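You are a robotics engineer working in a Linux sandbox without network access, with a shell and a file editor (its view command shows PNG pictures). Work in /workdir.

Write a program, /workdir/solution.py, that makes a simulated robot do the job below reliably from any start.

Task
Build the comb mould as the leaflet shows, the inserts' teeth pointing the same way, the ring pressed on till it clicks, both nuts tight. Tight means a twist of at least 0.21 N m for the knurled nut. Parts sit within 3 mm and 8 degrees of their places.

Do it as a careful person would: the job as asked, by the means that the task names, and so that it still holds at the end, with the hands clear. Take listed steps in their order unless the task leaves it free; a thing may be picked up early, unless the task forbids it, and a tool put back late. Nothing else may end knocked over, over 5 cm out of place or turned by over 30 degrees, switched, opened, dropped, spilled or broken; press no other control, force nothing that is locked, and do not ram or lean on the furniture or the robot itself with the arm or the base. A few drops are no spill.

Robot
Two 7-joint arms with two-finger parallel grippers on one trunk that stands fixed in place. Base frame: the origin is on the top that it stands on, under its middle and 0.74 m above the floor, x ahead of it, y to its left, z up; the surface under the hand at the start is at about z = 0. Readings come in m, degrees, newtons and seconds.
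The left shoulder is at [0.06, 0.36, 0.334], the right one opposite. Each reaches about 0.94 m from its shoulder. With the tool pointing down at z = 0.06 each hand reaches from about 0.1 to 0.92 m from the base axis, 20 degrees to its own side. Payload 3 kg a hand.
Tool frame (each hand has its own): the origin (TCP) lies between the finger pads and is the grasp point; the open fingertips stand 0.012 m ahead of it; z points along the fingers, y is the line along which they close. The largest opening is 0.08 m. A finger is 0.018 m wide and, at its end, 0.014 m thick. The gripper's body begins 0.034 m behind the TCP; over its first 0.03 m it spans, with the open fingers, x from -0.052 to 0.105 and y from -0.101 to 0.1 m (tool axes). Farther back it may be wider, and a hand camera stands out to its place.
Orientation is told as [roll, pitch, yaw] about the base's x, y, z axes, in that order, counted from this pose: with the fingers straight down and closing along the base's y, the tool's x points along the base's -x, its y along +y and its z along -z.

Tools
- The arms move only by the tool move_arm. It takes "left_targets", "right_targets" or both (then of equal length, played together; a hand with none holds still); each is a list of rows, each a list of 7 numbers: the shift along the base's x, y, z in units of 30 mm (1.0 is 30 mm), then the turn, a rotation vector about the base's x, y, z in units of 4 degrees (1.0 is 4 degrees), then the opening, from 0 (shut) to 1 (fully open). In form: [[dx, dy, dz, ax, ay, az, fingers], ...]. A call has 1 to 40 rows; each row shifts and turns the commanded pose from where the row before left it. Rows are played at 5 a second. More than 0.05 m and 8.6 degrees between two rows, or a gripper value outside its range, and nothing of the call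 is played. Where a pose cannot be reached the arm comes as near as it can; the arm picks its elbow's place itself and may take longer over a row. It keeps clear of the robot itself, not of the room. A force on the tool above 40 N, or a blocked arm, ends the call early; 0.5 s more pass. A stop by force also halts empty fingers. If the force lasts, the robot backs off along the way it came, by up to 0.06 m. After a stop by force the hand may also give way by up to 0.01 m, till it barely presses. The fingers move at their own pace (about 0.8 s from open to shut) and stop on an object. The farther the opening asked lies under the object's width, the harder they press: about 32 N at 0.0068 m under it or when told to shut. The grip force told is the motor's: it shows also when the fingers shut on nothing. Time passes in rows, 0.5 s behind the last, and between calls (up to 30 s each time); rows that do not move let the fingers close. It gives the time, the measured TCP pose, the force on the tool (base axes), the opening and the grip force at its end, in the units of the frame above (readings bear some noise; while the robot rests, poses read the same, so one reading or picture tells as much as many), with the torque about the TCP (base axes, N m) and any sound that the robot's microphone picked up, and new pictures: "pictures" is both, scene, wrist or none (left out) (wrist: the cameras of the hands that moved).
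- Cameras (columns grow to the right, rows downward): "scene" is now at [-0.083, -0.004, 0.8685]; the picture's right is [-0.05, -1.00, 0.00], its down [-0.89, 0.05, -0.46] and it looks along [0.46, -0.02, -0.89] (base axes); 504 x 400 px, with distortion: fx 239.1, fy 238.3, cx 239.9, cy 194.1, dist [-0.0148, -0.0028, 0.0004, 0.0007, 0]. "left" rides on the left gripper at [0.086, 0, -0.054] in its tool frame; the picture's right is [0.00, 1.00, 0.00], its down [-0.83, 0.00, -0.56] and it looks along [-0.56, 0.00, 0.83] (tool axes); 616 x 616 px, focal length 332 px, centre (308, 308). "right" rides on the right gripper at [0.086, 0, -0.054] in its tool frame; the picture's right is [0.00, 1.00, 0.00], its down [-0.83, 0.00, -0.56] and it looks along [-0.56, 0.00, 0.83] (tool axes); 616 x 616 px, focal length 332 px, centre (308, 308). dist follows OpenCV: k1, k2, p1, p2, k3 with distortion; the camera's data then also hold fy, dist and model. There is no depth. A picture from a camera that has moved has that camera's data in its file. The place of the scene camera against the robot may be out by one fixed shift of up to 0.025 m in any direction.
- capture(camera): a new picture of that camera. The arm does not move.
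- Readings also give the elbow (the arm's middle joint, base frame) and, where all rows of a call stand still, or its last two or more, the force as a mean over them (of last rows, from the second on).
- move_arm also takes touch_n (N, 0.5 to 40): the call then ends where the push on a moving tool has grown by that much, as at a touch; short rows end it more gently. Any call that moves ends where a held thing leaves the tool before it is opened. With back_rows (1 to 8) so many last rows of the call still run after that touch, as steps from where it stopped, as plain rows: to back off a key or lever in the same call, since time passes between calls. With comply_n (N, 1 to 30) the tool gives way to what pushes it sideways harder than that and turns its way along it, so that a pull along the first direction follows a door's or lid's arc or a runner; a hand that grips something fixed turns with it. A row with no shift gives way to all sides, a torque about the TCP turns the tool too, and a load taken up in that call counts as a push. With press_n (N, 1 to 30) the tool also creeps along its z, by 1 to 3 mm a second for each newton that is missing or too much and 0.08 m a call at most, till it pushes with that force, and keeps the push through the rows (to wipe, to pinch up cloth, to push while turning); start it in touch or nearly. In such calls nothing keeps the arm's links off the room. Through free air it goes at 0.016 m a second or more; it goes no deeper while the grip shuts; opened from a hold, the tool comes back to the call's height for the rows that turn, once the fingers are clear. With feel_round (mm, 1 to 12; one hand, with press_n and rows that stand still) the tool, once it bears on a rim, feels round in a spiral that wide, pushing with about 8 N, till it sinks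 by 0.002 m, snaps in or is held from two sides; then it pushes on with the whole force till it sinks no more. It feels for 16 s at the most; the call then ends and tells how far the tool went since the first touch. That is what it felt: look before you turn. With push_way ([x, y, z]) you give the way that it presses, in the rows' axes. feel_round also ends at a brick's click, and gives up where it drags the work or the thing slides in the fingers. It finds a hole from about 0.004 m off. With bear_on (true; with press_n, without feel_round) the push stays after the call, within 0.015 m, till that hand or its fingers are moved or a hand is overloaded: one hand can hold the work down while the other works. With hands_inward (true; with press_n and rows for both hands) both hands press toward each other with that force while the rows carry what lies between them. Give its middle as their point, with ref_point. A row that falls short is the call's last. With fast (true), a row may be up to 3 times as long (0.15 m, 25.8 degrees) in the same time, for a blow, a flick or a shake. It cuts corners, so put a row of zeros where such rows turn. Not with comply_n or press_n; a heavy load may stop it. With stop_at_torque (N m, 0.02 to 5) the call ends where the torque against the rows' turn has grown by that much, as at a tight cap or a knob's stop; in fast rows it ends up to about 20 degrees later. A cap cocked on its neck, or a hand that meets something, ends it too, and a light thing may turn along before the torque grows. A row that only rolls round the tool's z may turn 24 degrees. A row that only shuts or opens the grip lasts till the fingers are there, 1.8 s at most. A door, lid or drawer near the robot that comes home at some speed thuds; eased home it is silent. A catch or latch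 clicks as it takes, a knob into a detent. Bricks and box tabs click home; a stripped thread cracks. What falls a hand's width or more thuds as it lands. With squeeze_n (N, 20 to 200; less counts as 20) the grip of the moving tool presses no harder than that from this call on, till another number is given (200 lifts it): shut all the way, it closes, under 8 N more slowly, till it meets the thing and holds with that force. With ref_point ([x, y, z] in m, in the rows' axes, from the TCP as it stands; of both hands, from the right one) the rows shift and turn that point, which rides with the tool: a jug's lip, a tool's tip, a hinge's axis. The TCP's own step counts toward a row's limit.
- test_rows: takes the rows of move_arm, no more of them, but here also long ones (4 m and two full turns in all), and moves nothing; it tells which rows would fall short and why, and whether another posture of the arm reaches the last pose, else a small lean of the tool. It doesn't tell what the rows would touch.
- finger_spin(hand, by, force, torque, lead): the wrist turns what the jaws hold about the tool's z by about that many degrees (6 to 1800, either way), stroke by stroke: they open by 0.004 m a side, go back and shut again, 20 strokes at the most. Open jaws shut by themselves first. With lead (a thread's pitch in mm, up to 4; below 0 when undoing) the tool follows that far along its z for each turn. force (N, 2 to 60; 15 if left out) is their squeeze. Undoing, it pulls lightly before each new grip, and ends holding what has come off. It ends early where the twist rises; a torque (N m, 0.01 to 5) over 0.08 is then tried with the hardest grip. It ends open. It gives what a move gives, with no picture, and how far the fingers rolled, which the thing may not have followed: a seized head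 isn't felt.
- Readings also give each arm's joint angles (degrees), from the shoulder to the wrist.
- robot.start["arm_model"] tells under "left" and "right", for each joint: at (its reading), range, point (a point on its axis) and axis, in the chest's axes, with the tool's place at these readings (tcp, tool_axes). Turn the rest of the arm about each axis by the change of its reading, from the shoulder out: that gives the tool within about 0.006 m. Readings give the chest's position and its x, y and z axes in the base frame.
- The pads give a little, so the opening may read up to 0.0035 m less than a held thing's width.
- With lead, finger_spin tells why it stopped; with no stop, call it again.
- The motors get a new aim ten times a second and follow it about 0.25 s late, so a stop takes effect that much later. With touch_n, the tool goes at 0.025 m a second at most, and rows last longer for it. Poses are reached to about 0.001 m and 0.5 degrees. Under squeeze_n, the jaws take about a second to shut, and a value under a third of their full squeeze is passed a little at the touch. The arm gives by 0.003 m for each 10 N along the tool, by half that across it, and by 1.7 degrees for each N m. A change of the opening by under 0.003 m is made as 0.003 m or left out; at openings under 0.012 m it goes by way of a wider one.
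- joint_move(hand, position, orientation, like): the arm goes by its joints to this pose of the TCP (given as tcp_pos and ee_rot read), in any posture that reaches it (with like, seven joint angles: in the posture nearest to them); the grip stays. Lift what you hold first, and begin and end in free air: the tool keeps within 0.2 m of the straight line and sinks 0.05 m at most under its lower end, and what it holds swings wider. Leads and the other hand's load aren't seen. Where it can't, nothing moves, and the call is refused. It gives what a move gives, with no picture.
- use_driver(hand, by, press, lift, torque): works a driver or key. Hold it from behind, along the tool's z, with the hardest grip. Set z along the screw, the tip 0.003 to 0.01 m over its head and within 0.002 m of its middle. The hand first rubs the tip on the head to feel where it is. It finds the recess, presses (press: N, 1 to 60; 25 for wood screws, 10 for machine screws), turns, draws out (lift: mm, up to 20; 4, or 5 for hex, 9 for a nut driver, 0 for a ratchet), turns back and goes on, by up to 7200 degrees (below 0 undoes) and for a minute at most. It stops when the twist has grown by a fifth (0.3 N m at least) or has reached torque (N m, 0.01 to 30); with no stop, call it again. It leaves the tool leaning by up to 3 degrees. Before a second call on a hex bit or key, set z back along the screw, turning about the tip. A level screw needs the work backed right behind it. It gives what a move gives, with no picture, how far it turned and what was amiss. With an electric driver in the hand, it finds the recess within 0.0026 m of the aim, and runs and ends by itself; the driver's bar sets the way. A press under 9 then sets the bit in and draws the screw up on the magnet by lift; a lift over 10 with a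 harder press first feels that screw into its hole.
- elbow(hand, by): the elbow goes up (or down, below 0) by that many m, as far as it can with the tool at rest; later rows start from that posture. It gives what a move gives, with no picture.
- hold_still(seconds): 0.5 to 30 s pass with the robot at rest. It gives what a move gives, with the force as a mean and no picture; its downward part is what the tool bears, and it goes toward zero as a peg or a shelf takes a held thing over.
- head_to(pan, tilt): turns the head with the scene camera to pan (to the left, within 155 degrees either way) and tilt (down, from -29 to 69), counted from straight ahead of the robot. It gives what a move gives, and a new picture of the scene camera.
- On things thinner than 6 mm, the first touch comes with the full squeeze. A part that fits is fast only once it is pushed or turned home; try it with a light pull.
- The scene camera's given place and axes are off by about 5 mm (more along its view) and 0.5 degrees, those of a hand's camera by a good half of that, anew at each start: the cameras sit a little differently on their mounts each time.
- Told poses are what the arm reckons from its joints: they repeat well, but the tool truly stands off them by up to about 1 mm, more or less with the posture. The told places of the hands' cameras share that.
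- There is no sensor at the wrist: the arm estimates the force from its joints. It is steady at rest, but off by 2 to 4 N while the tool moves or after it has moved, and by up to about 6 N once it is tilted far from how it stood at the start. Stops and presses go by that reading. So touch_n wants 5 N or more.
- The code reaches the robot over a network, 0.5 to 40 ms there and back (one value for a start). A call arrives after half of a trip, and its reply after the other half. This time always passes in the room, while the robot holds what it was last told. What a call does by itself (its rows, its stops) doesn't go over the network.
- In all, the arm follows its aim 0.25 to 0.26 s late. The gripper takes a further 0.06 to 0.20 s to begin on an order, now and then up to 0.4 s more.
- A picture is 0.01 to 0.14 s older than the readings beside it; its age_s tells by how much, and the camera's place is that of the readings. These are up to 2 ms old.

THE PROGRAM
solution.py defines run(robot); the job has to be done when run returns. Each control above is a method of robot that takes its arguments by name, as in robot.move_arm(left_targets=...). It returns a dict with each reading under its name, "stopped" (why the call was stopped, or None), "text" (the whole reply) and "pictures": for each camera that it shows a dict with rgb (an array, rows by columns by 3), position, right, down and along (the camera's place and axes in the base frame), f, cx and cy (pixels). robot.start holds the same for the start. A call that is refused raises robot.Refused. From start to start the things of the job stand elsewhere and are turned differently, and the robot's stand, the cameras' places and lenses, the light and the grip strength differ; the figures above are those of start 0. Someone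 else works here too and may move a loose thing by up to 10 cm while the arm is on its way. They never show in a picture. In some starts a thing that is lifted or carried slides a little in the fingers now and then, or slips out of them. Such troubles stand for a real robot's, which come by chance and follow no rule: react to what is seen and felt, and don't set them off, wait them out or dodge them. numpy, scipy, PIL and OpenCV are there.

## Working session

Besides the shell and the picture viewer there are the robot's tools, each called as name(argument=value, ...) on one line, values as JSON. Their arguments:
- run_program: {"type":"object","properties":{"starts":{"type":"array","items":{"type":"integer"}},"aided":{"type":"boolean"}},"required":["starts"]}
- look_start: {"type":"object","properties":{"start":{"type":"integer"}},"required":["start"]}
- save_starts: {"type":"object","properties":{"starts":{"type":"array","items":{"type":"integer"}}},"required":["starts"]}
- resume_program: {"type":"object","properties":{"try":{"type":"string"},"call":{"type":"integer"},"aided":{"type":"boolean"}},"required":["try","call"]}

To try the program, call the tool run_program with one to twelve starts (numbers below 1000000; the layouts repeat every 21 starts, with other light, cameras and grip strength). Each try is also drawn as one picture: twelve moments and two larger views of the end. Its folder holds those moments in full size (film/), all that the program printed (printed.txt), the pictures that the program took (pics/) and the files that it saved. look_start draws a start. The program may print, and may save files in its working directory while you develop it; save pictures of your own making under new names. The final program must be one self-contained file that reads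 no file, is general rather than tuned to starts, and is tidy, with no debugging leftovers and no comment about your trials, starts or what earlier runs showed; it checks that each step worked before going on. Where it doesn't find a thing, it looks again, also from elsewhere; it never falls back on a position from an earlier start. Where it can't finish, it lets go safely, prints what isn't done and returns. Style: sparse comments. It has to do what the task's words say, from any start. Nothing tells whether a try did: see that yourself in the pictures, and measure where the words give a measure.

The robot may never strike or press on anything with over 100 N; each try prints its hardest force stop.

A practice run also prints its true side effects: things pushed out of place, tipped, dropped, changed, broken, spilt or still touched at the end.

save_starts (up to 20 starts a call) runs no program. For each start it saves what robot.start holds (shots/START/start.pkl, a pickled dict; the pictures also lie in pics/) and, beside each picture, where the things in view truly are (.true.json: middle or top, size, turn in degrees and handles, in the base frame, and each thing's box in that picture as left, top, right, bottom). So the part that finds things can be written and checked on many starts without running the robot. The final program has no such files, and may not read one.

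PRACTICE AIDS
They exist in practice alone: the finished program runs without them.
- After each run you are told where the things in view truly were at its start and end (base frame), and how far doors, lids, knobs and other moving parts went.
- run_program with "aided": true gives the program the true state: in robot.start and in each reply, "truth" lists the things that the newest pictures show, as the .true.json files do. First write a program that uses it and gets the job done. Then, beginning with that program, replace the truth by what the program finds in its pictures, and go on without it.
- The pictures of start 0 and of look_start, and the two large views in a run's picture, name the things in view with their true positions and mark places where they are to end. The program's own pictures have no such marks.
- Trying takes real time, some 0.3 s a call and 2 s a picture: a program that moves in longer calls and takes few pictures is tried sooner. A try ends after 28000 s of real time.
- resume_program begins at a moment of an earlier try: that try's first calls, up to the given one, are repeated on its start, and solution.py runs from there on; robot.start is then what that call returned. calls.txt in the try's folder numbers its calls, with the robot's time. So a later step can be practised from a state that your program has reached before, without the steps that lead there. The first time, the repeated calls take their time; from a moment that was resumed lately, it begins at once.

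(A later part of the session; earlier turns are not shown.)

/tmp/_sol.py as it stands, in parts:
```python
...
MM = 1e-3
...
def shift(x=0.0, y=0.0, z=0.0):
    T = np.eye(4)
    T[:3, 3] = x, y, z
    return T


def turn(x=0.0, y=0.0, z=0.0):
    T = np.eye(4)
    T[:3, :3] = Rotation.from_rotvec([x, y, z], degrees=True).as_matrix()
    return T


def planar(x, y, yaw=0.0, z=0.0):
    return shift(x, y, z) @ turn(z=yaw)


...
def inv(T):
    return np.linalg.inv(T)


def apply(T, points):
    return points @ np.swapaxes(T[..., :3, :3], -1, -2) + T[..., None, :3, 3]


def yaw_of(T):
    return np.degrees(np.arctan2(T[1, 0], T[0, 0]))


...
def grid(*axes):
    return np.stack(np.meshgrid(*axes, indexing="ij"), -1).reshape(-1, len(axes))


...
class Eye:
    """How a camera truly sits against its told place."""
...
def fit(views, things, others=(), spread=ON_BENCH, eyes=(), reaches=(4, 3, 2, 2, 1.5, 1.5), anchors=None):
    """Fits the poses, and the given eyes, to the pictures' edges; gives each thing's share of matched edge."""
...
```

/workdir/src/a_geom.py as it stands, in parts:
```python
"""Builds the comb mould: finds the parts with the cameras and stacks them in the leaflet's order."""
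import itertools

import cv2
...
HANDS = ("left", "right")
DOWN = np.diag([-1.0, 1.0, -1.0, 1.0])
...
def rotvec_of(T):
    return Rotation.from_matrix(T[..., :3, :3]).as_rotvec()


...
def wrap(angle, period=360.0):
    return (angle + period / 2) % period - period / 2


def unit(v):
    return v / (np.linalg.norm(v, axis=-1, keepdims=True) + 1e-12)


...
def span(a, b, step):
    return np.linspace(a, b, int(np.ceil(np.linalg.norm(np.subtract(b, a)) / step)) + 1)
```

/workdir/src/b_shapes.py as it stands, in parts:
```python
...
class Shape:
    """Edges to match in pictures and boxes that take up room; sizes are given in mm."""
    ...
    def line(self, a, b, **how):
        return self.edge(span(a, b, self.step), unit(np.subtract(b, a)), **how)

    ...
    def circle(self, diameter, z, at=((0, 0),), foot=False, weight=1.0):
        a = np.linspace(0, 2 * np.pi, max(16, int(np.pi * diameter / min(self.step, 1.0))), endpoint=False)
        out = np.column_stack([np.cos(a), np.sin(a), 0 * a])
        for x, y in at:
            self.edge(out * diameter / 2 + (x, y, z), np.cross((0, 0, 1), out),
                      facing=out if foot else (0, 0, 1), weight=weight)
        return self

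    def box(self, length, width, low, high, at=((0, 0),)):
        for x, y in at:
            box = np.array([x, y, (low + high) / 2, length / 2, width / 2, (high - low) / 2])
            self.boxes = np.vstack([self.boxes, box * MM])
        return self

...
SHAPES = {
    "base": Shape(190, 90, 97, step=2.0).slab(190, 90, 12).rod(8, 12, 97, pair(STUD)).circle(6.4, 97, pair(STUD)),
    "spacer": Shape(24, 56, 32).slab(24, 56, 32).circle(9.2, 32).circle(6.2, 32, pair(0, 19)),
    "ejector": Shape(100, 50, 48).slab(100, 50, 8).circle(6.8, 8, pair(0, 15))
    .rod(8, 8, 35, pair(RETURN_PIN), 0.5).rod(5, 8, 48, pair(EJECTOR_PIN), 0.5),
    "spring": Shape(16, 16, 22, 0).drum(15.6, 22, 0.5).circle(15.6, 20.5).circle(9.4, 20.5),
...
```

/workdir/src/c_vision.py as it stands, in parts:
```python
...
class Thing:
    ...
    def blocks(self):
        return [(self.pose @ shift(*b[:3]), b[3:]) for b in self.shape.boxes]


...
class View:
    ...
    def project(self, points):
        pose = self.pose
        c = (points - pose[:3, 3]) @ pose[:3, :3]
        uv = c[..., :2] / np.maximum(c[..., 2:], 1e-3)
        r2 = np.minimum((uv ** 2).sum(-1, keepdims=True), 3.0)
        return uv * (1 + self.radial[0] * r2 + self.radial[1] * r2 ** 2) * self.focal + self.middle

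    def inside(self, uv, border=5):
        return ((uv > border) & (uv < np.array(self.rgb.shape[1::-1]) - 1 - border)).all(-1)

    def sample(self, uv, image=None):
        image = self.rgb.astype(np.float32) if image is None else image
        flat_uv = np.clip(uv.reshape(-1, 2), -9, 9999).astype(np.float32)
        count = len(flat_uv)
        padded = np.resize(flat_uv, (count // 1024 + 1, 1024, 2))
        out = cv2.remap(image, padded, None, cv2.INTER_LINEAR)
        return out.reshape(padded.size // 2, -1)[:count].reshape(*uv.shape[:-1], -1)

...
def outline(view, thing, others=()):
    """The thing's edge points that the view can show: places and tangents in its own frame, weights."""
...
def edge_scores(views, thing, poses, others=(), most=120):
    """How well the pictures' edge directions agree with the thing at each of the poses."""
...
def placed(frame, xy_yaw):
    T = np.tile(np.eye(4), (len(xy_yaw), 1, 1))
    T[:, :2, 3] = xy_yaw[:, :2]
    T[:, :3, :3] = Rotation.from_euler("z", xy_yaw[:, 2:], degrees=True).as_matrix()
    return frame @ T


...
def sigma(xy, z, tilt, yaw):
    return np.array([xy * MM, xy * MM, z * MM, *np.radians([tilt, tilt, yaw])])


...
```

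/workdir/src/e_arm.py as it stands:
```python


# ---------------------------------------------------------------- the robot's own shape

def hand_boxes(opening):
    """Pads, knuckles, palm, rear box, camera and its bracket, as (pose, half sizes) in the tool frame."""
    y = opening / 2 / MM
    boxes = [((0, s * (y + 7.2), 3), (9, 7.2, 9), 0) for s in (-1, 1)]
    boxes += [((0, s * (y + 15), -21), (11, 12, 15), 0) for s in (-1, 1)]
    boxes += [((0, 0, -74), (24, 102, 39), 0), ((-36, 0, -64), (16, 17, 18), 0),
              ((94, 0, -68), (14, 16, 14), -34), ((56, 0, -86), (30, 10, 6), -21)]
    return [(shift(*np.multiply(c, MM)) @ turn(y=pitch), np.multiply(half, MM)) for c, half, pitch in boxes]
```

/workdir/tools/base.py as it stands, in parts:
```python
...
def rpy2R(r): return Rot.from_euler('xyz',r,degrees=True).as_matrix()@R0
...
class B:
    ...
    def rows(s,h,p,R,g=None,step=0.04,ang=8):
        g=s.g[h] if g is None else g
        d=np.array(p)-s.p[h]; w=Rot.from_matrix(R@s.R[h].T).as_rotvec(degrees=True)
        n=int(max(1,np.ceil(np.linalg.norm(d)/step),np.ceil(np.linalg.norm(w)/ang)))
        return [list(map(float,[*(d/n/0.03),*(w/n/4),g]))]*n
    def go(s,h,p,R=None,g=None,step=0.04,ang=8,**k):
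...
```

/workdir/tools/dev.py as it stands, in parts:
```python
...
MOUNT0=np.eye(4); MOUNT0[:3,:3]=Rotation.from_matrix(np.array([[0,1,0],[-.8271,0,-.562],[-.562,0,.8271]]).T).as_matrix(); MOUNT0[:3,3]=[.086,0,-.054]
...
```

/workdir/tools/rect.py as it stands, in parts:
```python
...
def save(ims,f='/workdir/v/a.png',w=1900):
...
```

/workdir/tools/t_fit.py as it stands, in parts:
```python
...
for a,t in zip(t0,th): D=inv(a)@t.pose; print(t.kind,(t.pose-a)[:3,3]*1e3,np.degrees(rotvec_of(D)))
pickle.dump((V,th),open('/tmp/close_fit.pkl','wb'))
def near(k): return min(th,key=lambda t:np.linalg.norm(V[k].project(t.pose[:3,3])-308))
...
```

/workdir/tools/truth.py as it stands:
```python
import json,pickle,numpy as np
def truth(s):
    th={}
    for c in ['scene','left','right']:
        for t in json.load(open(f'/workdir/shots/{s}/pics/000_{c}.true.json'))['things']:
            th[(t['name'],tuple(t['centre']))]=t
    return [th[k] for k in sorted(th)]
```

View /workdir/v/a.png

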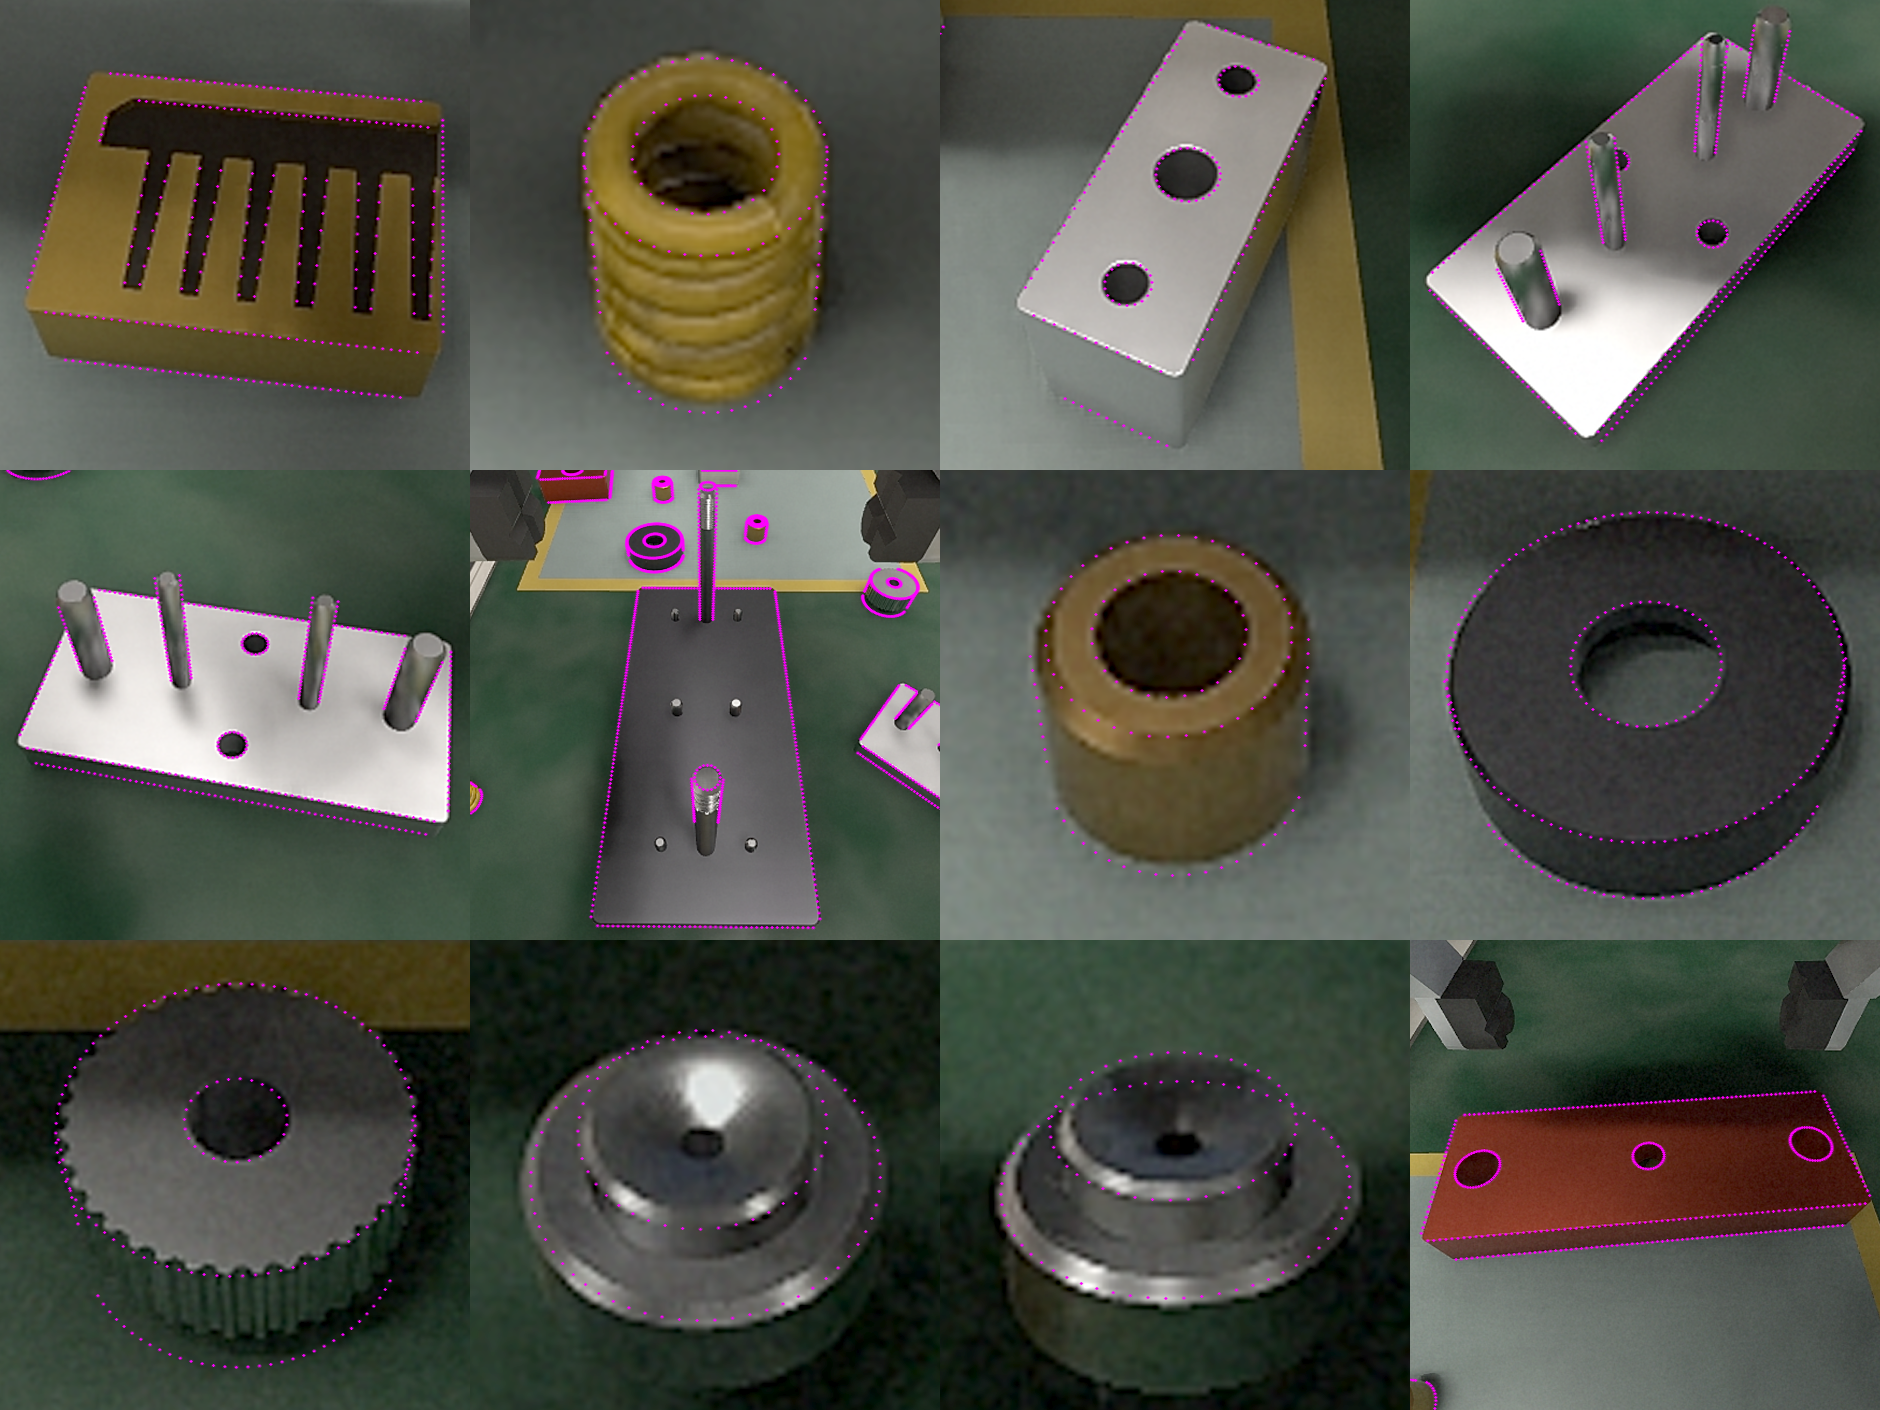

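```bash
cd /workdir; sed -i 's/slab(190, 90, 12).rod(8, 12, 97/slab(190, 90, 14).rod(8, 14, 97/; s/slab(100, 50, 8).circle(6.8, 8,/slab(100, 50, 10).circle(6.8, 10,/; s/rod(8, 8, 35/rod(8, 10, 35/; s/rod(5, 8, 48/rod(5, 10, 48/' src/b_shapes.py
cat >> src/b_shapes.py <<'E'


def leaflet_point(u, v):
    """A place on the leaflet's face in mm: u to the right of its middle, v up from its foot."""
    return np.array([u, -93 + 0.472 * v, 3 + 0.882 * v])


def leaflet_shape():
    s = Shape(420, 193, 265, period=360, step=10)
    for left, right, low, high in ((-210, 210, 0, 297), (48, 193, 11, 82)):
        corners = [leaflet_point(*c) for c in ((left, low), (right, low), (right, high), (left, high))]
        for a, b in zip(corners, np.roll(corners, 1, 0)):
            s.line(a, b, facing=(0, -0.882, 0.472))
    for v in range(0, 297, 33):
        _, y, z = leaflet_point(0, v + 33)
        s.box(420, 93 - y, z - 29, z, [(0, (93 + y) / 2 + 2)])
    return s
E
cat > src/d_find.py <<'E'


# ---------------------------------------------------------------- finding things

BENCH_LENGTH, BENCH_BACK, BENCH_FRONT = 1.3, 0.405, -0.49


def plane(xs, ys, z):
    return np.dstack([*np.meshgrid(xs, ys, indexing="ij"), np.full((len(xs), len(ys)), z)])


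def find_bench(view):
    """The frame between the two taped squares; its y runs towards the wall or away from it."""
    step = 4 * MM
    xs, ys = np.arange(-0.3, 1.3, step), np.arange(-0.8, 0.9, step)
    rgb = view.sample(view.project(plane(xs, ys, 0.0)))
    yellow = (rgb[..., :2].min(2) - rgb[..., 2]) / (rgb.mean(2) + 30)
    tape = np.clip(yellow - cv2.medianBlur(yellow, 5), -0.1, 0.25)
    tape = cv2.GaussianBlur(tape, (0, 0), 0.8)
    side = Shape(0, 0, 0, step=8).frame(280, 280, 0).rows[:, :3]
    lines = np.vstack([side + (x, 0, 0) for x in (-0.252, 0.252)])
    best = (-1, None)
    for yaw in np.arange(0, 180, 0.75):
        kernel = np.zeros((221, 221), np.float32)
        kernel[tuple((apply(turn(z=yaw), lines)[:, :2] / step + 110.5).astype(int).T)] = 1 / len(lines)
        scores = cv2.filter2D(tape, -1, kernel, borderType=cv2.BORDER_CONSTANT)
        i, j = np.unravel_index(scores.argmax(), scores.shape)
        best = max(best, (scores[i, j], planar(xs[i], ys[j], yaw)), key=lambda b: b[0])
    return best


def find_leaflet(view, bench):
    """Match, the leaflet, and the bench frame turned so that its y runs towards the wall."""
    found = []
    for frame in (bench, bench @ turn(z=180)):
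        leaflet = Thing("leaflet", frame @ shift(0, 0.27), leaflet_shape())
        places = grid(np.arange(-0.4, 0.4, 0.006), np.arange(0.15, 0.36, 0.006), np.arange(-15, 16, 1.5))
        poses = placed(frame, places)
        scores = edge_scores([view], leaflet, poses, most=90)
        leaflet.pose = poses[scores.argmax()]
        found.append((scores.max(), leaflet, frame))
    return max(found, key=lambda f: f[0])
E
cat > tools/t_bench.py <<'E'
from dev import *
ims=[]
for s in range(24):
    st=pickle.load(open(f'shots/{s}/start.pkl','rb')); v=View(st['pictures']['scene'],Eye())
    t=time.time(); sc,b=find_bench(v); t1=time.time()-t; s2,l,b=find_leaflet(v,b); t2=time.time()-t
    q=fit([v],[l],spread=sigma(20,3,.3,5))
    tr=truth(s); T=[planar(*x['centre'][:2],x['yaw']) for x in tr if x['name']=='leaflet']; S=[planar(*x['centre'][:2],x['yaw']) for x in tr if x['name']=='bush stand']
    f=lambda D:np.array([D[0,3]*1e3,D[1,3]*1e3,yaw_of(D)]).round(0)
    print(s,'%.3f %.2f %.2f'%(sc,s2,q[0]),'%.1f %.1f'%(t1,t2),f(b),'leaf',f(inv(b)@l.pose),[f(inv(x)@l.pose) for x in T],[f(inv(b)@x) for x in S])
    if s in(0,2,6,13):
        xs,ys=np.arange(.6,-.6,-.002),np.arange(-.75,.75,.002); P=plane(xs,ys,0)[...,[1,0,2]]
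        im=v.sample(v.project(apply(b,P.reshape(-1,3)).reshape(P.shape))).astype('u1')
        im[::50]=255; im[:,25::50]=255; ims.append(im)
save(ims)
E
python3 tools/t_bench.py
```

```text
0 0.017 0.71 0.82 1.7 4.4 [468.  28.   1.] leaf [-47. 253.   1.] [array([-14., -12.,   1.])] [array([277.,   3.,  -1.])]
1 0.018 0.67 0.83 1.6 4.3 [548.   8.  -1.] leaf [-140.  293.    1.] [] []
2 0.015 0.72 0.84 1.6 4.2 [432. 188. -89.] leaf [-41. 271.  -1.] [] [array([283.,  -1.,  -1.])]
3 0.020 0.65 0.81 1.6 4.2 [556.  40.  -1.] leaf [-95. 288.  -2.] [] []
4 0.023 0.68 0.76 1.6 4.3 [540.  48.   1.] leaf [-71. 278.  -3.] [array([6., 5., 1.])] []
5 0.018 0.72 0.85 1.7 4.3 [480.  48.   1.] leaf [-18. 270.   5.] [] []
6 0.012 0.68 0.80 1.6 4.3 [ 356.  100. -136.] leaf [-57. 287.   2.] [array([-3., -9., -1.])] []
7 0.015 0.63 0.74 1.7 4.4 [528.  40.   1.] leaf [-20. 260.  -3.] [array([ 2., -2., -1.])] []
8 0.018 0.67 0.85 1.7 4.3 [536.  56.   1.] leaf [-97. 280.   0.] [] []
9 0.016 0.54 0.78 1.6 4.1 [528.  40.   1.] leaf [-31. 292.  -0.] [] []
10 0.016 0.68 0.80 1.6 4.2 [ 364.   96. -135.] leaf [ -7. 266.   1.] [] []
11 0.021 0.76 0.87 1.7 4.1 [500.  44.   0.] leaf [-49. 290.  -0.] [array([14.,  1., -0.])] []
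12 0.011 0.70 0.60 1.4 3.4 [448. 156.  92.] leaf [292. 226.  -9.] [array([-203., -524.,  173.])] [array([-250.,   23.,  178.])]
13 0.020 0.73 0.81 1.5 3.8 [ 420. -124.  -45.] leaf [  5. 274.   2.] [] []
14 0.017 0.71 0.78 1.6 4.2 [448.  52.   1.] leaf [-34. 285.  -1.] [array([16., 15., -1.])] [array([247., -20.,  -1.])]
15 0.022 0.70 0.82 1.7 4.3 [428. 192. -90.] leaf [-134.  282.    2.] [array([-17.,   1.,  -1.])] [array([287.,   7.,   0.])]
16 0.016 0.64 0.84 1.6 4.3 [ 364.  108. -134.] leaf [-54. 305.  -0.] [array([-16.,   1.,   0.])] []
17 0.019 0.60 0.65 1.7 4.2 [440.  36.  -1.] leaf [-30. 297.   0.] [] []
18 0.019 0.64 0.79 1.6 4.3 [532.  12.  -1.] leaf [-139.  285.    3.] [] []
19 0.019 0.67 0.85 1.6 4.3 [520.  24.   1.] leaf [-86. 292.   0.] [array([-11., -17.,   0.])] []
20 0.019 0.59 0.79 1.5 4.1 [536.  48.   0.] leaf [-31. 257.   5.] [array([ 8.,  1., -1.])] [array([259., -13.,   0.])]
21 0.018 0.73 0.80 1.6 4.1 [488.  36.   1.] leaf [-50. 255.   2.] [array([ 2., -3.,  2.])] [array([257.,  -4.,  -1.])]
22 0.025 0.74 0.81 1.6 4.0 [528.  40.   1.] leaf [-135.  290.    1.] [] []
23 0.012 0.63 0.80 1.5 4.0 [436. 188. -90.] leaf [-51. 264.  -1.] [array([-19.,  -0.,   0.])] [array([283.,  -1.,   0.])]
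```

```bash
cd /workdir
python3 - <<'E'
import sys; sys.path.insert(0,'tools')
from dev import *
V,th=pickle.load(open('/tmp/close_fit.pkl','rb'))
ims=[]
for vs in (V[:17],V[17:]):
    v=vs[0]; mean=np.mean([x.rgb for x in vs],0).astype('f4')
    s=12; ys=np.arange(32,78,1/s); zs=np.arange(-38,22,1/s)
    for sg in (1,):
        P=np.stack([np.full((len(zs),len(ys)),9.),*np.meshgrid(sg*ys,zs)],-1)*MM
        im=v.sample(v.project(apply(v.tool,P.reshape(-1,3)).reshape(P.shape)),mean); im=(255*(im/160).clip(0,1)**.6).astype('u1')
        ov=im.copy()
        for g in range(35,78,5): ov[:,int((g-32)*s)]=(0,255,255); cv2.putText(im,str(g),(int((g-32)*s),12),0,.4,(255,255,0))
        for g in range(-35,22,5): ov[int((g+38)*s)]=(0,255,255); cv2.putText(im,str(g),(0,int((g+38)*s)),0,.4,(255,255,0))
        ims.append(cv2.addWeighted(im,.8,ov,.2,0))
ims.append((255*(mean/160).clip(0,1)**.6).astype('u1'))
save(ims)
E
```

```text
(no output)
```

View /workdir/v/a.png

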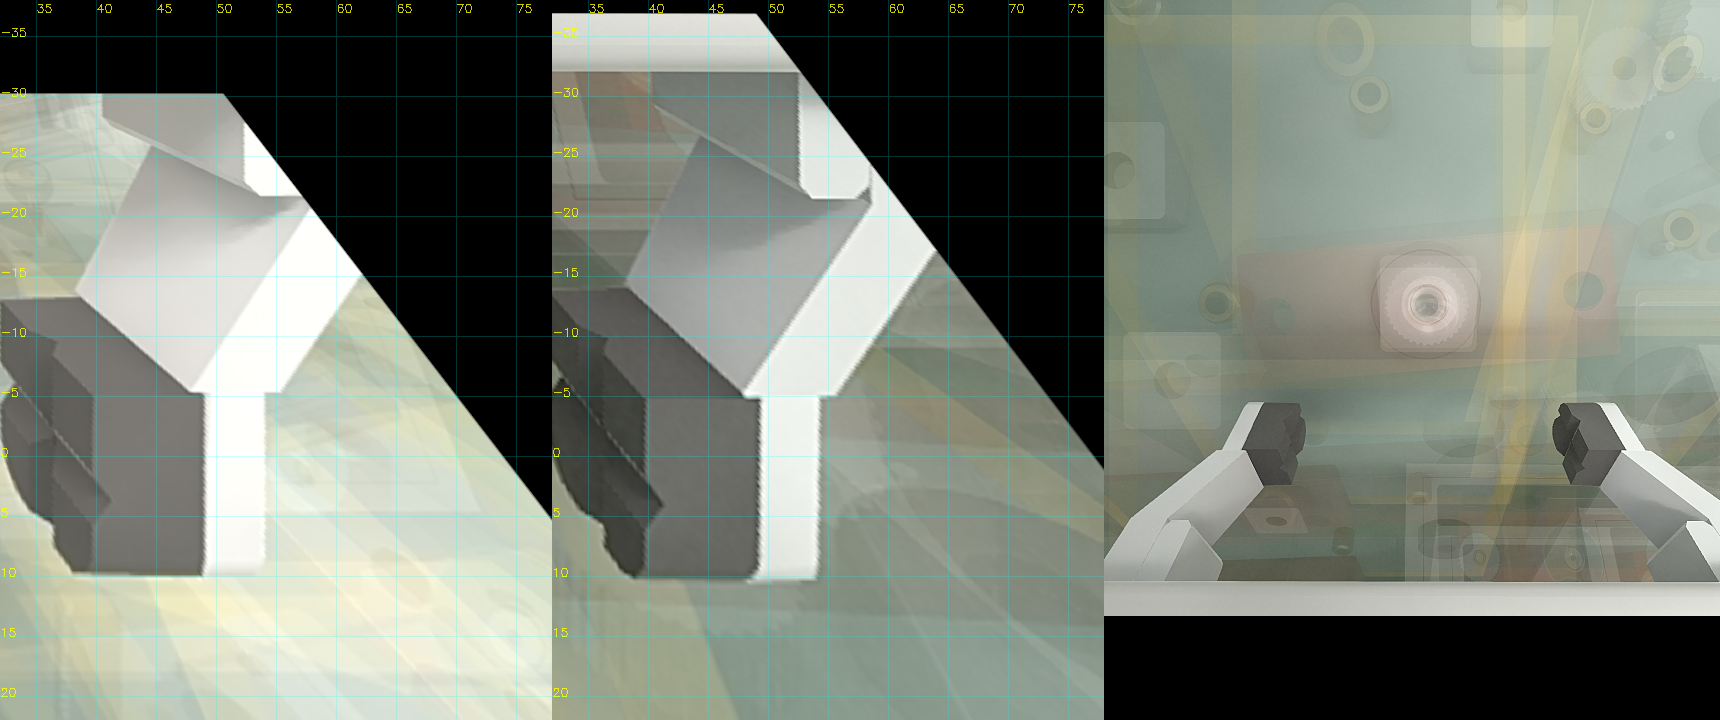

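```bash
cd /workdir; cat >> src/b_shapes.py <<'E'


def tape_shape():
    s = Shape(790, 290, 0, step=8)
    for x, size in itertools.product((-252, 252), (290, 270)):
        s.rows = np.vstack([s.rows, Shape(0, 0, 0, step=8).frame(size, size, 0, corner=12).rows + x * MM * np.eye(11)[0]])
    return s


def fingers_shape():
    """The edges of the open fingers that their own camera sees, in the tool frame."""
    s = Shape(18, 120, 40, period=360, step=1.0)
    ends = (((9, 49.1, -4), (9, 49.1, 9)), ((9, 54.1, -4), (9, 54.1, 9)), ((9, 41, 10.1), (9, 53, 10.1)),
            ((9, 48.6, -6), (9, 57, -19)), ((9, 56, -6), (9, 61, -13.2)), ((8, 48, -5.2), (-8, 48, -5.2)))
    for side, line in itertools.product((-1, 1), ends):
        s.line(*np.multiply(line, (1, side, 1)), facing=(1, 0, 0))
    return s
E
python3 - <<'E'
import re
s=open('/workdir/src/d_find.py').read()
s=s.replace("""        scores = edge_scores([view], leaflet, poses, most=90)
""","""        in_sight = view.inside(view.project(apply(poses, leaflet.shape.rows[::8, :3]))).mean(1)
        share = len(outline(view, leaflet)[0]) / len(leaflet.shape.rows)
        scores = edge_scores([view], leaflet, poses, most=90) * np.minimum(in_sight, share)
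""")
s+='''

def sight_fingers(views):
    """Sets a hand camera's offset from where its own open fingers show; gives their match."""
    mean = copy.copy(views[0])
    mean.rgb = np.mean([v.rgb for v in views], 0).astype(np.uint8)
    mean.told, mean.blind, mean.cached_field = mean.mount, [], None
    mean.eye.error = np.zeros(6)
    fingers = Thing("fingers", np.eye(4), fingers_shape())
    offsets = grid(*[np.arange(-14, 14.1, 0.8) * MM] * 3)
    poses = np.tile(np.eye(4), (len(offsets), 1, 1))
    poses[:, :3, 3] = -offsets @ mean.mount[:3, :3].T
    mean.eye.error[:3] = offsets[edge_scores([mean], fingers, poses, most=70).argmax()]
    return fit([mean], [fingers], spread=np.full(6, 1e-5), eyes=[mean.eye])[0]
'''
open('/workdir/src/d_find.py','w').write(s)
s=open('/workdir/src/a_geom.py').read().replace("import itertools\n","import copy\nimport heapq\nimport itertools\n"); open('/workdir/src/a_geom.py','w').write(s)
E
cat >> src/e_arm.py <<'E'


def box_distance(T, half, points):
    """From boxes at the poses T (B, 4, 4) to the points (N, 3)."""
    d = np.abs((points - T[:, None, :3, 3]) @ T[:, :3, :3]) - half
    return np.linalg.norm(np.maximum(d, 0), axis=2) + np.minimum(d.max(2), 0)


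def segment_distance(a, b, points):
    ab, ap = (b - a)[:, None], points - a[:, None]
    t = np.clip((ap * ab).sum(2) / ((ab * ab).sum(2) + 1e-12), 0, 1)
    return np.linalg.norm(ap - t[..., None] * ab, axis=2)


def beads(a, b, radius, step=None):
    points = span(a, b, step or 0.7 * radius)
    return np.column_stack([points, np.full(len(points), radius)])


def box_beads(T, half, step):
    """Points on the top and the sides of a box, as spheres of no size."""
    points = grid(*(span(-h, h, step) for h in half))
    shell = (np.abs(points[:, :2]) > half[:2] - 1e-6).any(1) | (points[:, 2] > half[2] - 1e-6)
    return np.column_stack([apply(T, points[shell]), np.zeros(shell.sum())])


def thing_beads(thing):
    shape = thing.shape
    if not shape.round:
        step = 0.017 if thing.kind == "leaflet" else 0.008
        return np.vstack([box_beads(T, half, step) for T, half in thing.blocks()])
    rim = Shape(0, 0, 0).circle(shape.size[0] / MM, 0).rows[::5, :3]
    points = np.vstack([rim * k + (0, 0, shape.size[2] * h) for k, h in ((1, 0.3), (1, 1), (0.4, 1))])
    return np.column_stack([apply(thing.pose, points), np.zeros(len(points))])


POST = np.vstack([beads((0, 0, 0), (0, 0, 0.07), 0.056), beads((-0.06, 0, 0.11), (0.065, 0, 0.11), 0.035),
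                  beads((0.02, 0, 0.1), (-0.2, 0, 0.87), 0.035), [[-0.12, 0, 0.88, 0.1]]])
CORNERS = grid(*[(-1, 1)] * 3)


class Chain:
    """One arm's kinematics, for many postures at once; angles in radians."""

    def __init__(self, model, chest):
        self.at = np.radians(model["at"])
        self.low, self.high = (np.radians(model["range"]) + np.radians([4, -4])).T
        self.low[3] = np.radians(33)
        frames = []
        for point, axis in zip(model["point"], unit(np.array(model["axis"]))):
            x = unit(np.cross(axis, np.eye(3)[np.abs(axis).argmin()]))
            frames.append(shift(*point))
            frames[-1][:3, :3] = np.column_stack([x, np.cross(axis, x), axis])
        frames.append(shift(*model["tcp"]))
        frames[-1][:3, :3] = Rotation.from_matrix(np.transpose(model["tool_axes"])).as_matrix()
        self.links = [chest @ frames[0]] + [inv(a) @ b for a, b in zip(frames, frames[1:])]
        self.shoulder, self.sense = self.links[0][:3, 3], np.sign(self.links[0][2, 2])
        x, y, _ = self.shoulder
        self.pedestal = np.vstack([beads((x, y, 0), (x, y, 0.13), 0.079), beads((x, y, 0.15), (x, y, 0.3), 0.072)]
                                  + [beads((x - 0.01, y + s, 0.01), (x - 0.12, y + s, 0.03), 0.06) for s in (-0.04, 0.04)])

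    def frames(self, q):
        angle = np.atleast_2d(q) - self.at
        spin = np.tile(np.eye(4), (len(angle), 7, 1, 1))
        spin[..., 0, 0] = spin[..., 1, 1] = np.cos(angle)
        spin[..., 1, 0], spin[..., 0, 1] = np.sin(angle), -np.sin(angle)
        T, out = np.eye(4), []
        for j in range(7):
            T = T @ self.links[j] @ spin[:, j]
            out.append(T)
        return np.stack(out + [T @ self.links[7]], 1)

    def tool(self, q):
        return self.frames(q)[:, 7]

    def solve(self, goals, seed=None):
        """Postures for the tool poses, with the elbow upright or as in the seed, and which of them are valid."""
        if seed is None:
            away = goals[:, :2, 3] - self.shoulder[:2]
            heading = np.arctan2(away[:, 1], away[:, 0])
            yaw = np.arctan2(-goals[:, 0, 1], goals[:, 1, 1])
            q = np.tile(np.radians([0, 20, 0, 125, 0, 35, 0]), (len(goals), 1))
            q[:, 0], q[:, 6] = self.sense * heading, self.sense * (heading - yaw)
        else:
            q = np.array(np.broadcast_to(seed, (len(goals), 7)))
        swivel = q[:, 2].copy()
        for i in range(26):
            F = self.frames(q)
            error = np.hstack([goals[:, :3, 3] - F[:, 7, :3, 3],
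                               0.3 * rotvec_of(goals[:, :3, :3] @ F[:, 7, :3, :3].transpose(0, 2, 1))])
            axes = F[:, :7, :3, 2]
            J = np.concatenate([np.cross(axes, F[:, 7:, :3, 3] - F[:, :7, :3, 3]), 0.3 * axes], 2)
            hold = np.array([0, 0, 4e-3, 0, 3e-4, 0, 0]) * (i < 18)
            wish = np.zeros_like(q)
            wish[:, 2], wish[:, 4] = swivel - q[:, 2], -q[:, 4]
            step = np.linalg.solve(J @ J.transpose(0, 2, 1) + np.diag(hold + 2e-4),
                                   J @ error[..., None] + (hold * wish)[..., None])[..., 0]
            q += step / np.maximum(1, np.abs(step).max(1, keepdims=True) / 0.4)
            q[:, :6] = np.clip(q[:, :6], self.low[:6], self.high[:6])
        if seed is None:
            middle = (self.low[6] + self.high[6]) / 2
            q[:, 6] = middle + wrap(q[:, 6] - middle, 2 * np.pi)
        return q, (np.linalg.norm(error, axis=1) < 1e-3) & (q[:, 6] > self.low[6]) & (q[:, 6] < self.high[6])

    @staticmethod
    def capsules(F):
        """Ends and radius of: shoulder, upper arm, elbow, forearm, wrist."""
        shoulder, upper, elbow, wrist, tool = (F[:, j, :3, 3] for j in (1, 2, 3, 5, 7))
        a2, a4, a5, a6, z = (F[:, j, :3, 2] for j in (1, 3, 4, 5, 7))
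        back = a5 * np.sign(((elbow - wrist) * a5).sum(1, keepdims=True))
        return [(shoulder - 0.06 * a2, shoulder + 0.06 * a2, 0.068), (shoulder, upper, 0.06), (upper, elbow, 0.06),
                (elbow - 0.05 * a4, elbow + 0.05 * a4, 0.06), (wrist + 0.36 * back, wrist, 0.058),
                *[(wrist + 0.2 * back + s * 0.03 * a6, wrist + s * 0.07 * a6, 0.05) for s in (-1, 1)],
                (wrist, tool - 0.207 * z, 0.055), (tool - 0.155 * z, tool - 0.25 * z, 0.05),
                (tool - 0.14 * z, tool - 0.14 * z - 0.045 * (F[:, 7, :3, 0] + F[:, 7, :3, 1]), 0.028)]

    def beads(self, q):
        F = self.frames(q)
        parts = [beads(a[0], b[0], r) for a, b, r in self.capsules(F)]
        hand = [(-0.085, 0.085, 0, -0.07, 0.045), (-0.045, 0.045, 0, -0.01, 0.03), (0, 0, 0.09, -0.07, 0.03)]
        parts += [beads(*apply(F[0, 7], np.array([[x, y0, z], [x, y1, z]])), r) for y0, y1, x, z, r in hand]
        return np.vstack([self.pedestal, *parts])


class Space:
    """What one arm has to keep clear of."""
    LINK_MARGIN = 0.008

    def __init__(self, chain, bench, cloud):
        self.chain, self.bench, self.cloud = chain, bench, cloud

    def near(self, places, radius, cloud):
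        low, high = places.min(0) - radius - 0.06, places.max(0) + radius + 0.06
        return cloud[((cloud[:, :3] + cloud[:, 3:] > low) & (cloud[:, :3] - cloud[:, 3:] < high)).all(1)]

    def from_wall(self, points, radius=0.0):
        local = apply(inv(self.bench), points)
        recess = np.clip(local[..., 2] - radius - 0.2, 0, WINDOW_RECESS)
        return BENCH_BACK - 0.01 + recess - local[..., 1] - radius

    def hand_room(self, tools, boxes, floor=True):
        """Least distance, up to 0.06 m, from the boxes that ride with the tool to anything."""
        room = np.full(len(tools), 0.06)
        everything = np.vstack([self.cloud, self.chain.pedestal])
        for local, half in boxes:
            T = tools @ local
            corners = apply(T, CORNERS * half)
            room = np.minimum(room, self.from_wall(corners).min(1))
            if floor:
                room = np.minimum(room, corners[..., 2].min(1))
            cloud = self.near(corners.reshape(-1, 3), 0, everything)
            if len(cloud):
                room = np.minimum(room, (box_distance(T, half, cloud[:, :3]) - cloud[:, 3]).min(1))
        return room

    def link_room(self, F):
        room = np.full(len(F), 0.06)
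        for k, (a, b, radius) in list(enumerate(self.chain.capsules(F)))[2:]:
            ends = np.stack([a, b], 1)
            room = np.minimum(room, self.from_wall(ends, radius).min(1))
            cloud = np.vstack([self.cloud, self.chain.pedestal]) if k > 6 else self.cloud
            cloud = self.near(ends.reshape(-1, 3), radius, cloud)
            if len(cloud):
                room = np.minimum(room, (segment_distance(a, b, cloud[:, :3]) - cloud[:, 3]).min(1) - radius)
        return room

    def room(self, q, boxes):
        F = self.chain.frames(q)
        return np.concatenate([np.minimum(self.hand_room(f[:, 7], boxes), self.link_room(f))
                               for f in np.split(F, range(24, len(F), 24))])

    def edge_free(self, a, b, boxes, margin, ends):
        """Is the straight way between two postures clear? Close to the route's ends it may be as tight as they are."""
        q = np.linspace(a, b, int(np.abs(b - a) @ (0.6, 0.6, 0.3, 0.4, 0.2, 0.2, 0.12) / 0.02) + 3)
        need = np.full(len(q), margin)
        for end, room in ends:
            need = np.minimum(need, room - 0.002 + 0.04 * np.maximum(np.abs(q - end).max(1) - 0.05, 0))
        return bool((self.room(q, boxes) >= need).all())

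    def route(self, start, goal, boxes, margin, low=False):
        """Postures that lead from start to goal, found in a lazily checked road map."""
        chain = self.chain
        ends = list(zip((start, goal), self.room(np.array([start, goal]), boxes)))
        if self.edge_free(start, goal, boxes, margin, ends):
            return [goal]
        rng = np.random.default_rng(0)
        for scatter in (0.0, 0.1, 0.25):
            t, rise, sideways = grid(np.linspace(0, 1, 5), (0.03, 0.06, 0.1, 0.16, 0.24, 0.34), (0, 1)).T
            seeds = start + t[:, None] * (goal - start)
            poses = chain.tool(seeds)
            inward = unit(np.array([0.45, 0.0]) - poses[:, :2, 3])
            poses[:, :2, 3] += sideways[:, None] * (0.08 * inward + scatter * rng.normal(size=inward.shape))
            poses[:, 2, 3] += rise
            nodes, valid = chain.solve(poses, seeds)
            nodes = nodes[valid]
            nodes = np.vstack([start, goal, nodes[self.room(nodes, boxes) > margin]]) if len(nodes) else [start, goal]
            way = self.cheapest(np.array(nodes), lambda a, b: self.edge_free(a, b, boxes, margin, ends), low)
            if way:
                return way
        return None

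    def cheapest(self, nodes, free, low):
        height = self.chain.tool(nodes)[:, 2, 3]
        cost = np.linalg.norm((nodes[:, None] - nodes) * (1, 1, 1, 1, 0.5, 0.5, 0.3), axis=2) + 0.15
        cost *= 1 + 6 * low * (height[:, None] + height)
        reached, queue = {}, [(0.0, 0.0, 0, 0)]
        for _ in range(400):
            while queue and queue[0][2] in reached:
                heapq.heappop(queue)
            if not queue:
                return None
            _, so_far, node, before = heapq.heappop(queue)
            if node and not free(nodes[before], nodes[node]):
                continue
            reached[node] = reached[before] + [nodes[node]] if node else []
            if node == 1:
                return reached[1]
            for k in set(range(len(nodes))) - set(reached):
                total = so_far + cost[node, k]
                heapq.heappush(queue, (total + 1.5 * cost[k, 1] * (k != 1), total, k, node))
        return None
E
sed -i 's/^BENCH_LENGTH, BENCH_BACK, BENCH_FRONT = 1.3, 0.405, -0.49/BENCH_LENGTH, BENCH_BACK, BENCH_FRONT, WINDOW_RECESS = 1.3, 0.405, -0.49, 0.06/' src/d_find.py
cat > tools/t_arm.py <<'E'
from dev import *
for s in range(0,24,3):
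    st=pickle.load(open(f'shots/{s}/start.pkl','rb'))
    for h in HANDS:
        e=Eye(); v=View(st['pictures'][h],e,MOUNT0); t=time.time(); q=sight_fingers([v])
        m=st['arm_model'][h]; tool=shift(*st[h+'_tcp_pos']); tool[:3,:3]=Rotation.from_matrix(np.transpose(m['tool_axes'])).as_matrix()
        M=inv(tool)@v.told
        print(s,h,'%.2f'%q,e.error[:3]*1e3,np.degrees(e.error[3:]),'%.1f'%(time.time()-t),M[:3,3]*1e3,np.degrees(rotvec_of(inv(MOUNT0)@M)))
for h in HANDS:
    c=Chain(st['arm_model'][h],shift(*st['chest position']))
    print(c.tool(np.radians([[0.2, -39.8, -0.2, 115.1, 0.0, 104.6, -0.1]]))[0,:3,3])
    G=np.array([planar(x,y,a,.02)@DOWN for x,y,a in grid(np.arange(.1,.9,.1),[-.1,0.1],np.arange(0,360,30))])
    t=time.time(); q,ok=c.solve(G); print(len(G),time.time()-t,ok.reshape(8,2,12).sum(2).T); print(np.degrees(q[ok][::40]))
E
python3 tools/t_arm.py
```

```text
0 left 0.86 [ 2.2  -2.61  2.8 ] [-0.38 -0.03  0.25] 0.6 [ 86.15  -0.32 -55.02] [-0.03 -0.11  0.03]
0 right 0.89 [-3.7   1.3   1.19] [-0.19 -0.08 -0.31] 0.5 [ 86.21   0.29 -54.48] [-0.02 -0.09  0.04]
3 left 0.89 [-0.94  0.48  5.39] [-0.43 -0.08 -0.06] 0.6 [ 86.31   0.37 -55.18] [-0.1   0.   -0.06]
3 right 0.90 [ 1.55 -1.74 -3.16] [-0.29  0.28 -0.01] 0.5 [ 86.46  -0.12 -54.3 ] [-0.1   0.01 -0.04]
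6 left 0.89 [-3.8   0.04  2.71] [-0.21  0.01  0.22] 0.6 [ 86.41   0.01 -54.68] [-0.04  0.1  -0.04]
6 right 0.90 [ 2.32 -2.74  0.77] [-0.47  0.01 -0.18] 0.5 [ 85.99   0.11 -54.22] [-0.03  0.09 -0.05]
9 left 0.89 [ 3.07 -4.25 -5.16] [-0.14 -0.11 -0.03] 0.5 [ 86.39  -0.19 -55.11] [-0.03 -0.   -0.02]
9 right 0.90 [ 0.78 -0.77  0.66] [-0.14  0.05 -0.09] 0.5 [ 86.32   0.23 -54.67] [-0.04  0.01 -0.03]
12 left 0.86 [ 0.71 -0.79  3.97] [-0.21 -0.09 -0.22] 0.5 [ 86.12  -0.22 -54.77] [-0.1   0.05 -0.  ]
12 right 0.89 [-0.91 -2.04  2.57] [-0.61  0.15  0.  ] 0.5 [ 86.41  -0.21 -53.89] [-0.09  0.05  0.02]
15 left 0.83 [ 3.07 -1.73  0.02] [-0.12  0.08  0.24] 0.5 [ 86.32   0.2  -55.37] [-0.07  0.02  0.01]
15 right 0.86 [-1.82 -1.54 -2.57] [-0.67  0.12 -0.06] 0.5 [ 85.93   0.   -54.35] [-0.06  0.01  0.  ]
18 left 0.89 [ 0.67 -3.98  4.89] [-0.17  0.04 -0.16] 0.6 [ 86.02  -0.43 -54.97] [0.01 0.03 0.02]
18 right 0.88 [-2.7  -1.61  3.44] [-0.26  0.23  0.09] 0.6 [ 86.21  -0.04 -54.69] [0.01 0.02 0.02]
21 left 0.84 [ 2.31 -1.79  2.74] [-0.36 -0.09  0.15] 0.6 [ 85.93   0.3  -55.36] [-0.02 -0.07  0.09]
21 right 0.82 [-1.29  0.5  -1.51] [-0.33 -0.01 -0.38] 0.6 [ 86.37  -0.28 -54.34] [-0.01 -0.06  0.06]
[0.36 0.36 0.6 ]
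192 0.019788742065429688 [[10 11 10 11 11 11 11  0]
 [ 0  0 11 11 10 10 11 11]]
[[  85.05   25.43   -0.    142.04   -0.     12.53   85.05]
 [  47.36   17.92   -0.    160.92   -0.      1.15  -12.64]
 [  30.62   29.62   -0.    132.73   -0.     17.65 -119.38]
 [  22.13   50.32   -0.     90.44   -0.     39.24  112.13]]
[ 0.36 -0.36  0.6 ]
192 0.022454023361206055 [[ 0  0 11 11 10 10 11 11]
 [10 11 10 11 11 11 11  0]]
[[  85.06   25.36    0.    142.18    0.     12.46   85.06]
 [  62.46   30.3     0.    131.25    0.     18.45 -177.55]
 [  46.27   42.84    0.    105.28    0.     31.87 -133.74]
 [  35.69   72.84    0.     47.27    0.     59.89  -54.31]]
```

```bash
cd /workdir; python3 - <<'E'
import sys; sys.path.insert(0,'tools')
from dev import *
from base import rpy2R
L=pickle.load(open('runs/004_start2/close.pkl','rb'))
for i,l in enumerate(L):
    if i%2: continue
    v=View(l[1],Eye(),MOUNT0); tool=shift(*l[3]); tool[:3,:3]=rpy2R(l[4]); M=inv(tool)@v.told
    print(i,l[3],l[4],M[:3,3]*1e3,np.degrees(rotvec_of(inv(MOUNT0)@M)),l[1]['age_s'])
E
```

```text
0 [0.3618, 0.44, 0.0632] [0.0, 0.1, 0.0] [ 86.3    0.2  -54.85] [-0.01 -0.01 -0.04] 0.028
2 [0.2978, 0.3406, 0.1601] [-0.1, 7.5, -0.1] [ 86.39  -0.13 -54.79] [ 0.01  0.02 -0.02] 0.04
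4 [0.3813, 0.3815, 0.0722] [0.0, 0.0, -0.1] [ 86.4    0.05 -55.1 ] [-0.   -0.01 -0.02] 0.035
6 [0.5004, 0.4019, 0.0772] [0.0, 0.2, 0.2] [ 86.29   0.3  -54.9 ] [-0.05 -0.03  0.05] 0.019
8 [0.5222, 0.3091, 0.0809] [0.0, 0.2, 0.1] [ 86.59   0.25 -55.  ] [-0.04  0.02  0.05] 0.033
10 [0.3156, 0.197, 0.0904] [0.2, 0.2, -0.1] [ 86.19  -0.26 -54.5 ] [-0.02 -0.03 -0.05] 0.017
12 [0.3165, 0.2007, 0.0984] [0.1, 0.0, -120.0] [ 86.06  -0.05 -54.9 ] [0.02 0.   0.  ] 0.022
14 [0.447, 0.1888, 0.1435] [0.0, 0.3, -89.7] [ 86.09  -0.45 -54.85] [0.03 0.01 0.1 ] 0.048
16 [0.4872, 0.1664, 0.1362] [0.2, 34.2, 0.3] [ 86.89   0.01 -54.73] [-0.07  0.01 -0.02] 0.044
18 [0.448, -0.0008, 0.0416] [0.2, 34.2, 0.2] [ 86.33   0.13 -54.26] [-0.08  0.02  0.06] 0.039
20 [0.5259, 0.0201, 0.0425] [0.4, 34.2, 0.1] [ 86.1    0.35 -54.29] [-0.06 -0.03  0.02] 0.046
22 [0.3076, -0.001, 0.0419] [0.4, 34.2, 0.1] [ 86.13   0.15 -54.51] [-0.06 -0.02 -0.04] 0.022
24 [0.4765, -0.0951, 0.0422] [0.2, 34.2, 0.2] [ 86.27   0.13 -54.54] [-0.06  0.02  0.06] 0.047
26 [0.4789, -0.2581, 0.0446] [-0.1, 34.0, -0.3] [ 86.39  -0.01 -54.39] [-0.09  0.02  0.02] 0.021
28 [0.6073, -0.132, 0.0672] [-0.1, 33.8, 0.1] [ 86.11   0.08 -54.39] [-0.01 -0.01 -0.05] 0.047
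```

```bash
cd /workdir; cat tools/base.py > solution.py; cat >> solution.py <<'E'
def run(robot):
    b=B(robot)
    R=rpy2R([0,-90,0])
    b.go('left',[0.7,0.5,0.45],R,g=0)
    for y,z in ((0.75,0.35),(0.6,0.35),(0.52,0.4),(0.47,0.4),(0.42,0.4),(0.3,0.4),(0.6,0.6),(0.47,0.6)):
        b.go('left',[0.8,y,z])
        o=robot.move_arm(left_targets=[[0.5,0,0,0,0,0,0]]*11,touch_n=6)
        p=np.array(o['left_tcp_pos']); print(y,z,p,'y_b',round(p[0]+.012-.435,3),o['stopped'],o['left_force'])
        b.p['left']=p; b.go('left',[0.8,y,z])
E
```

```text
(no output)
```

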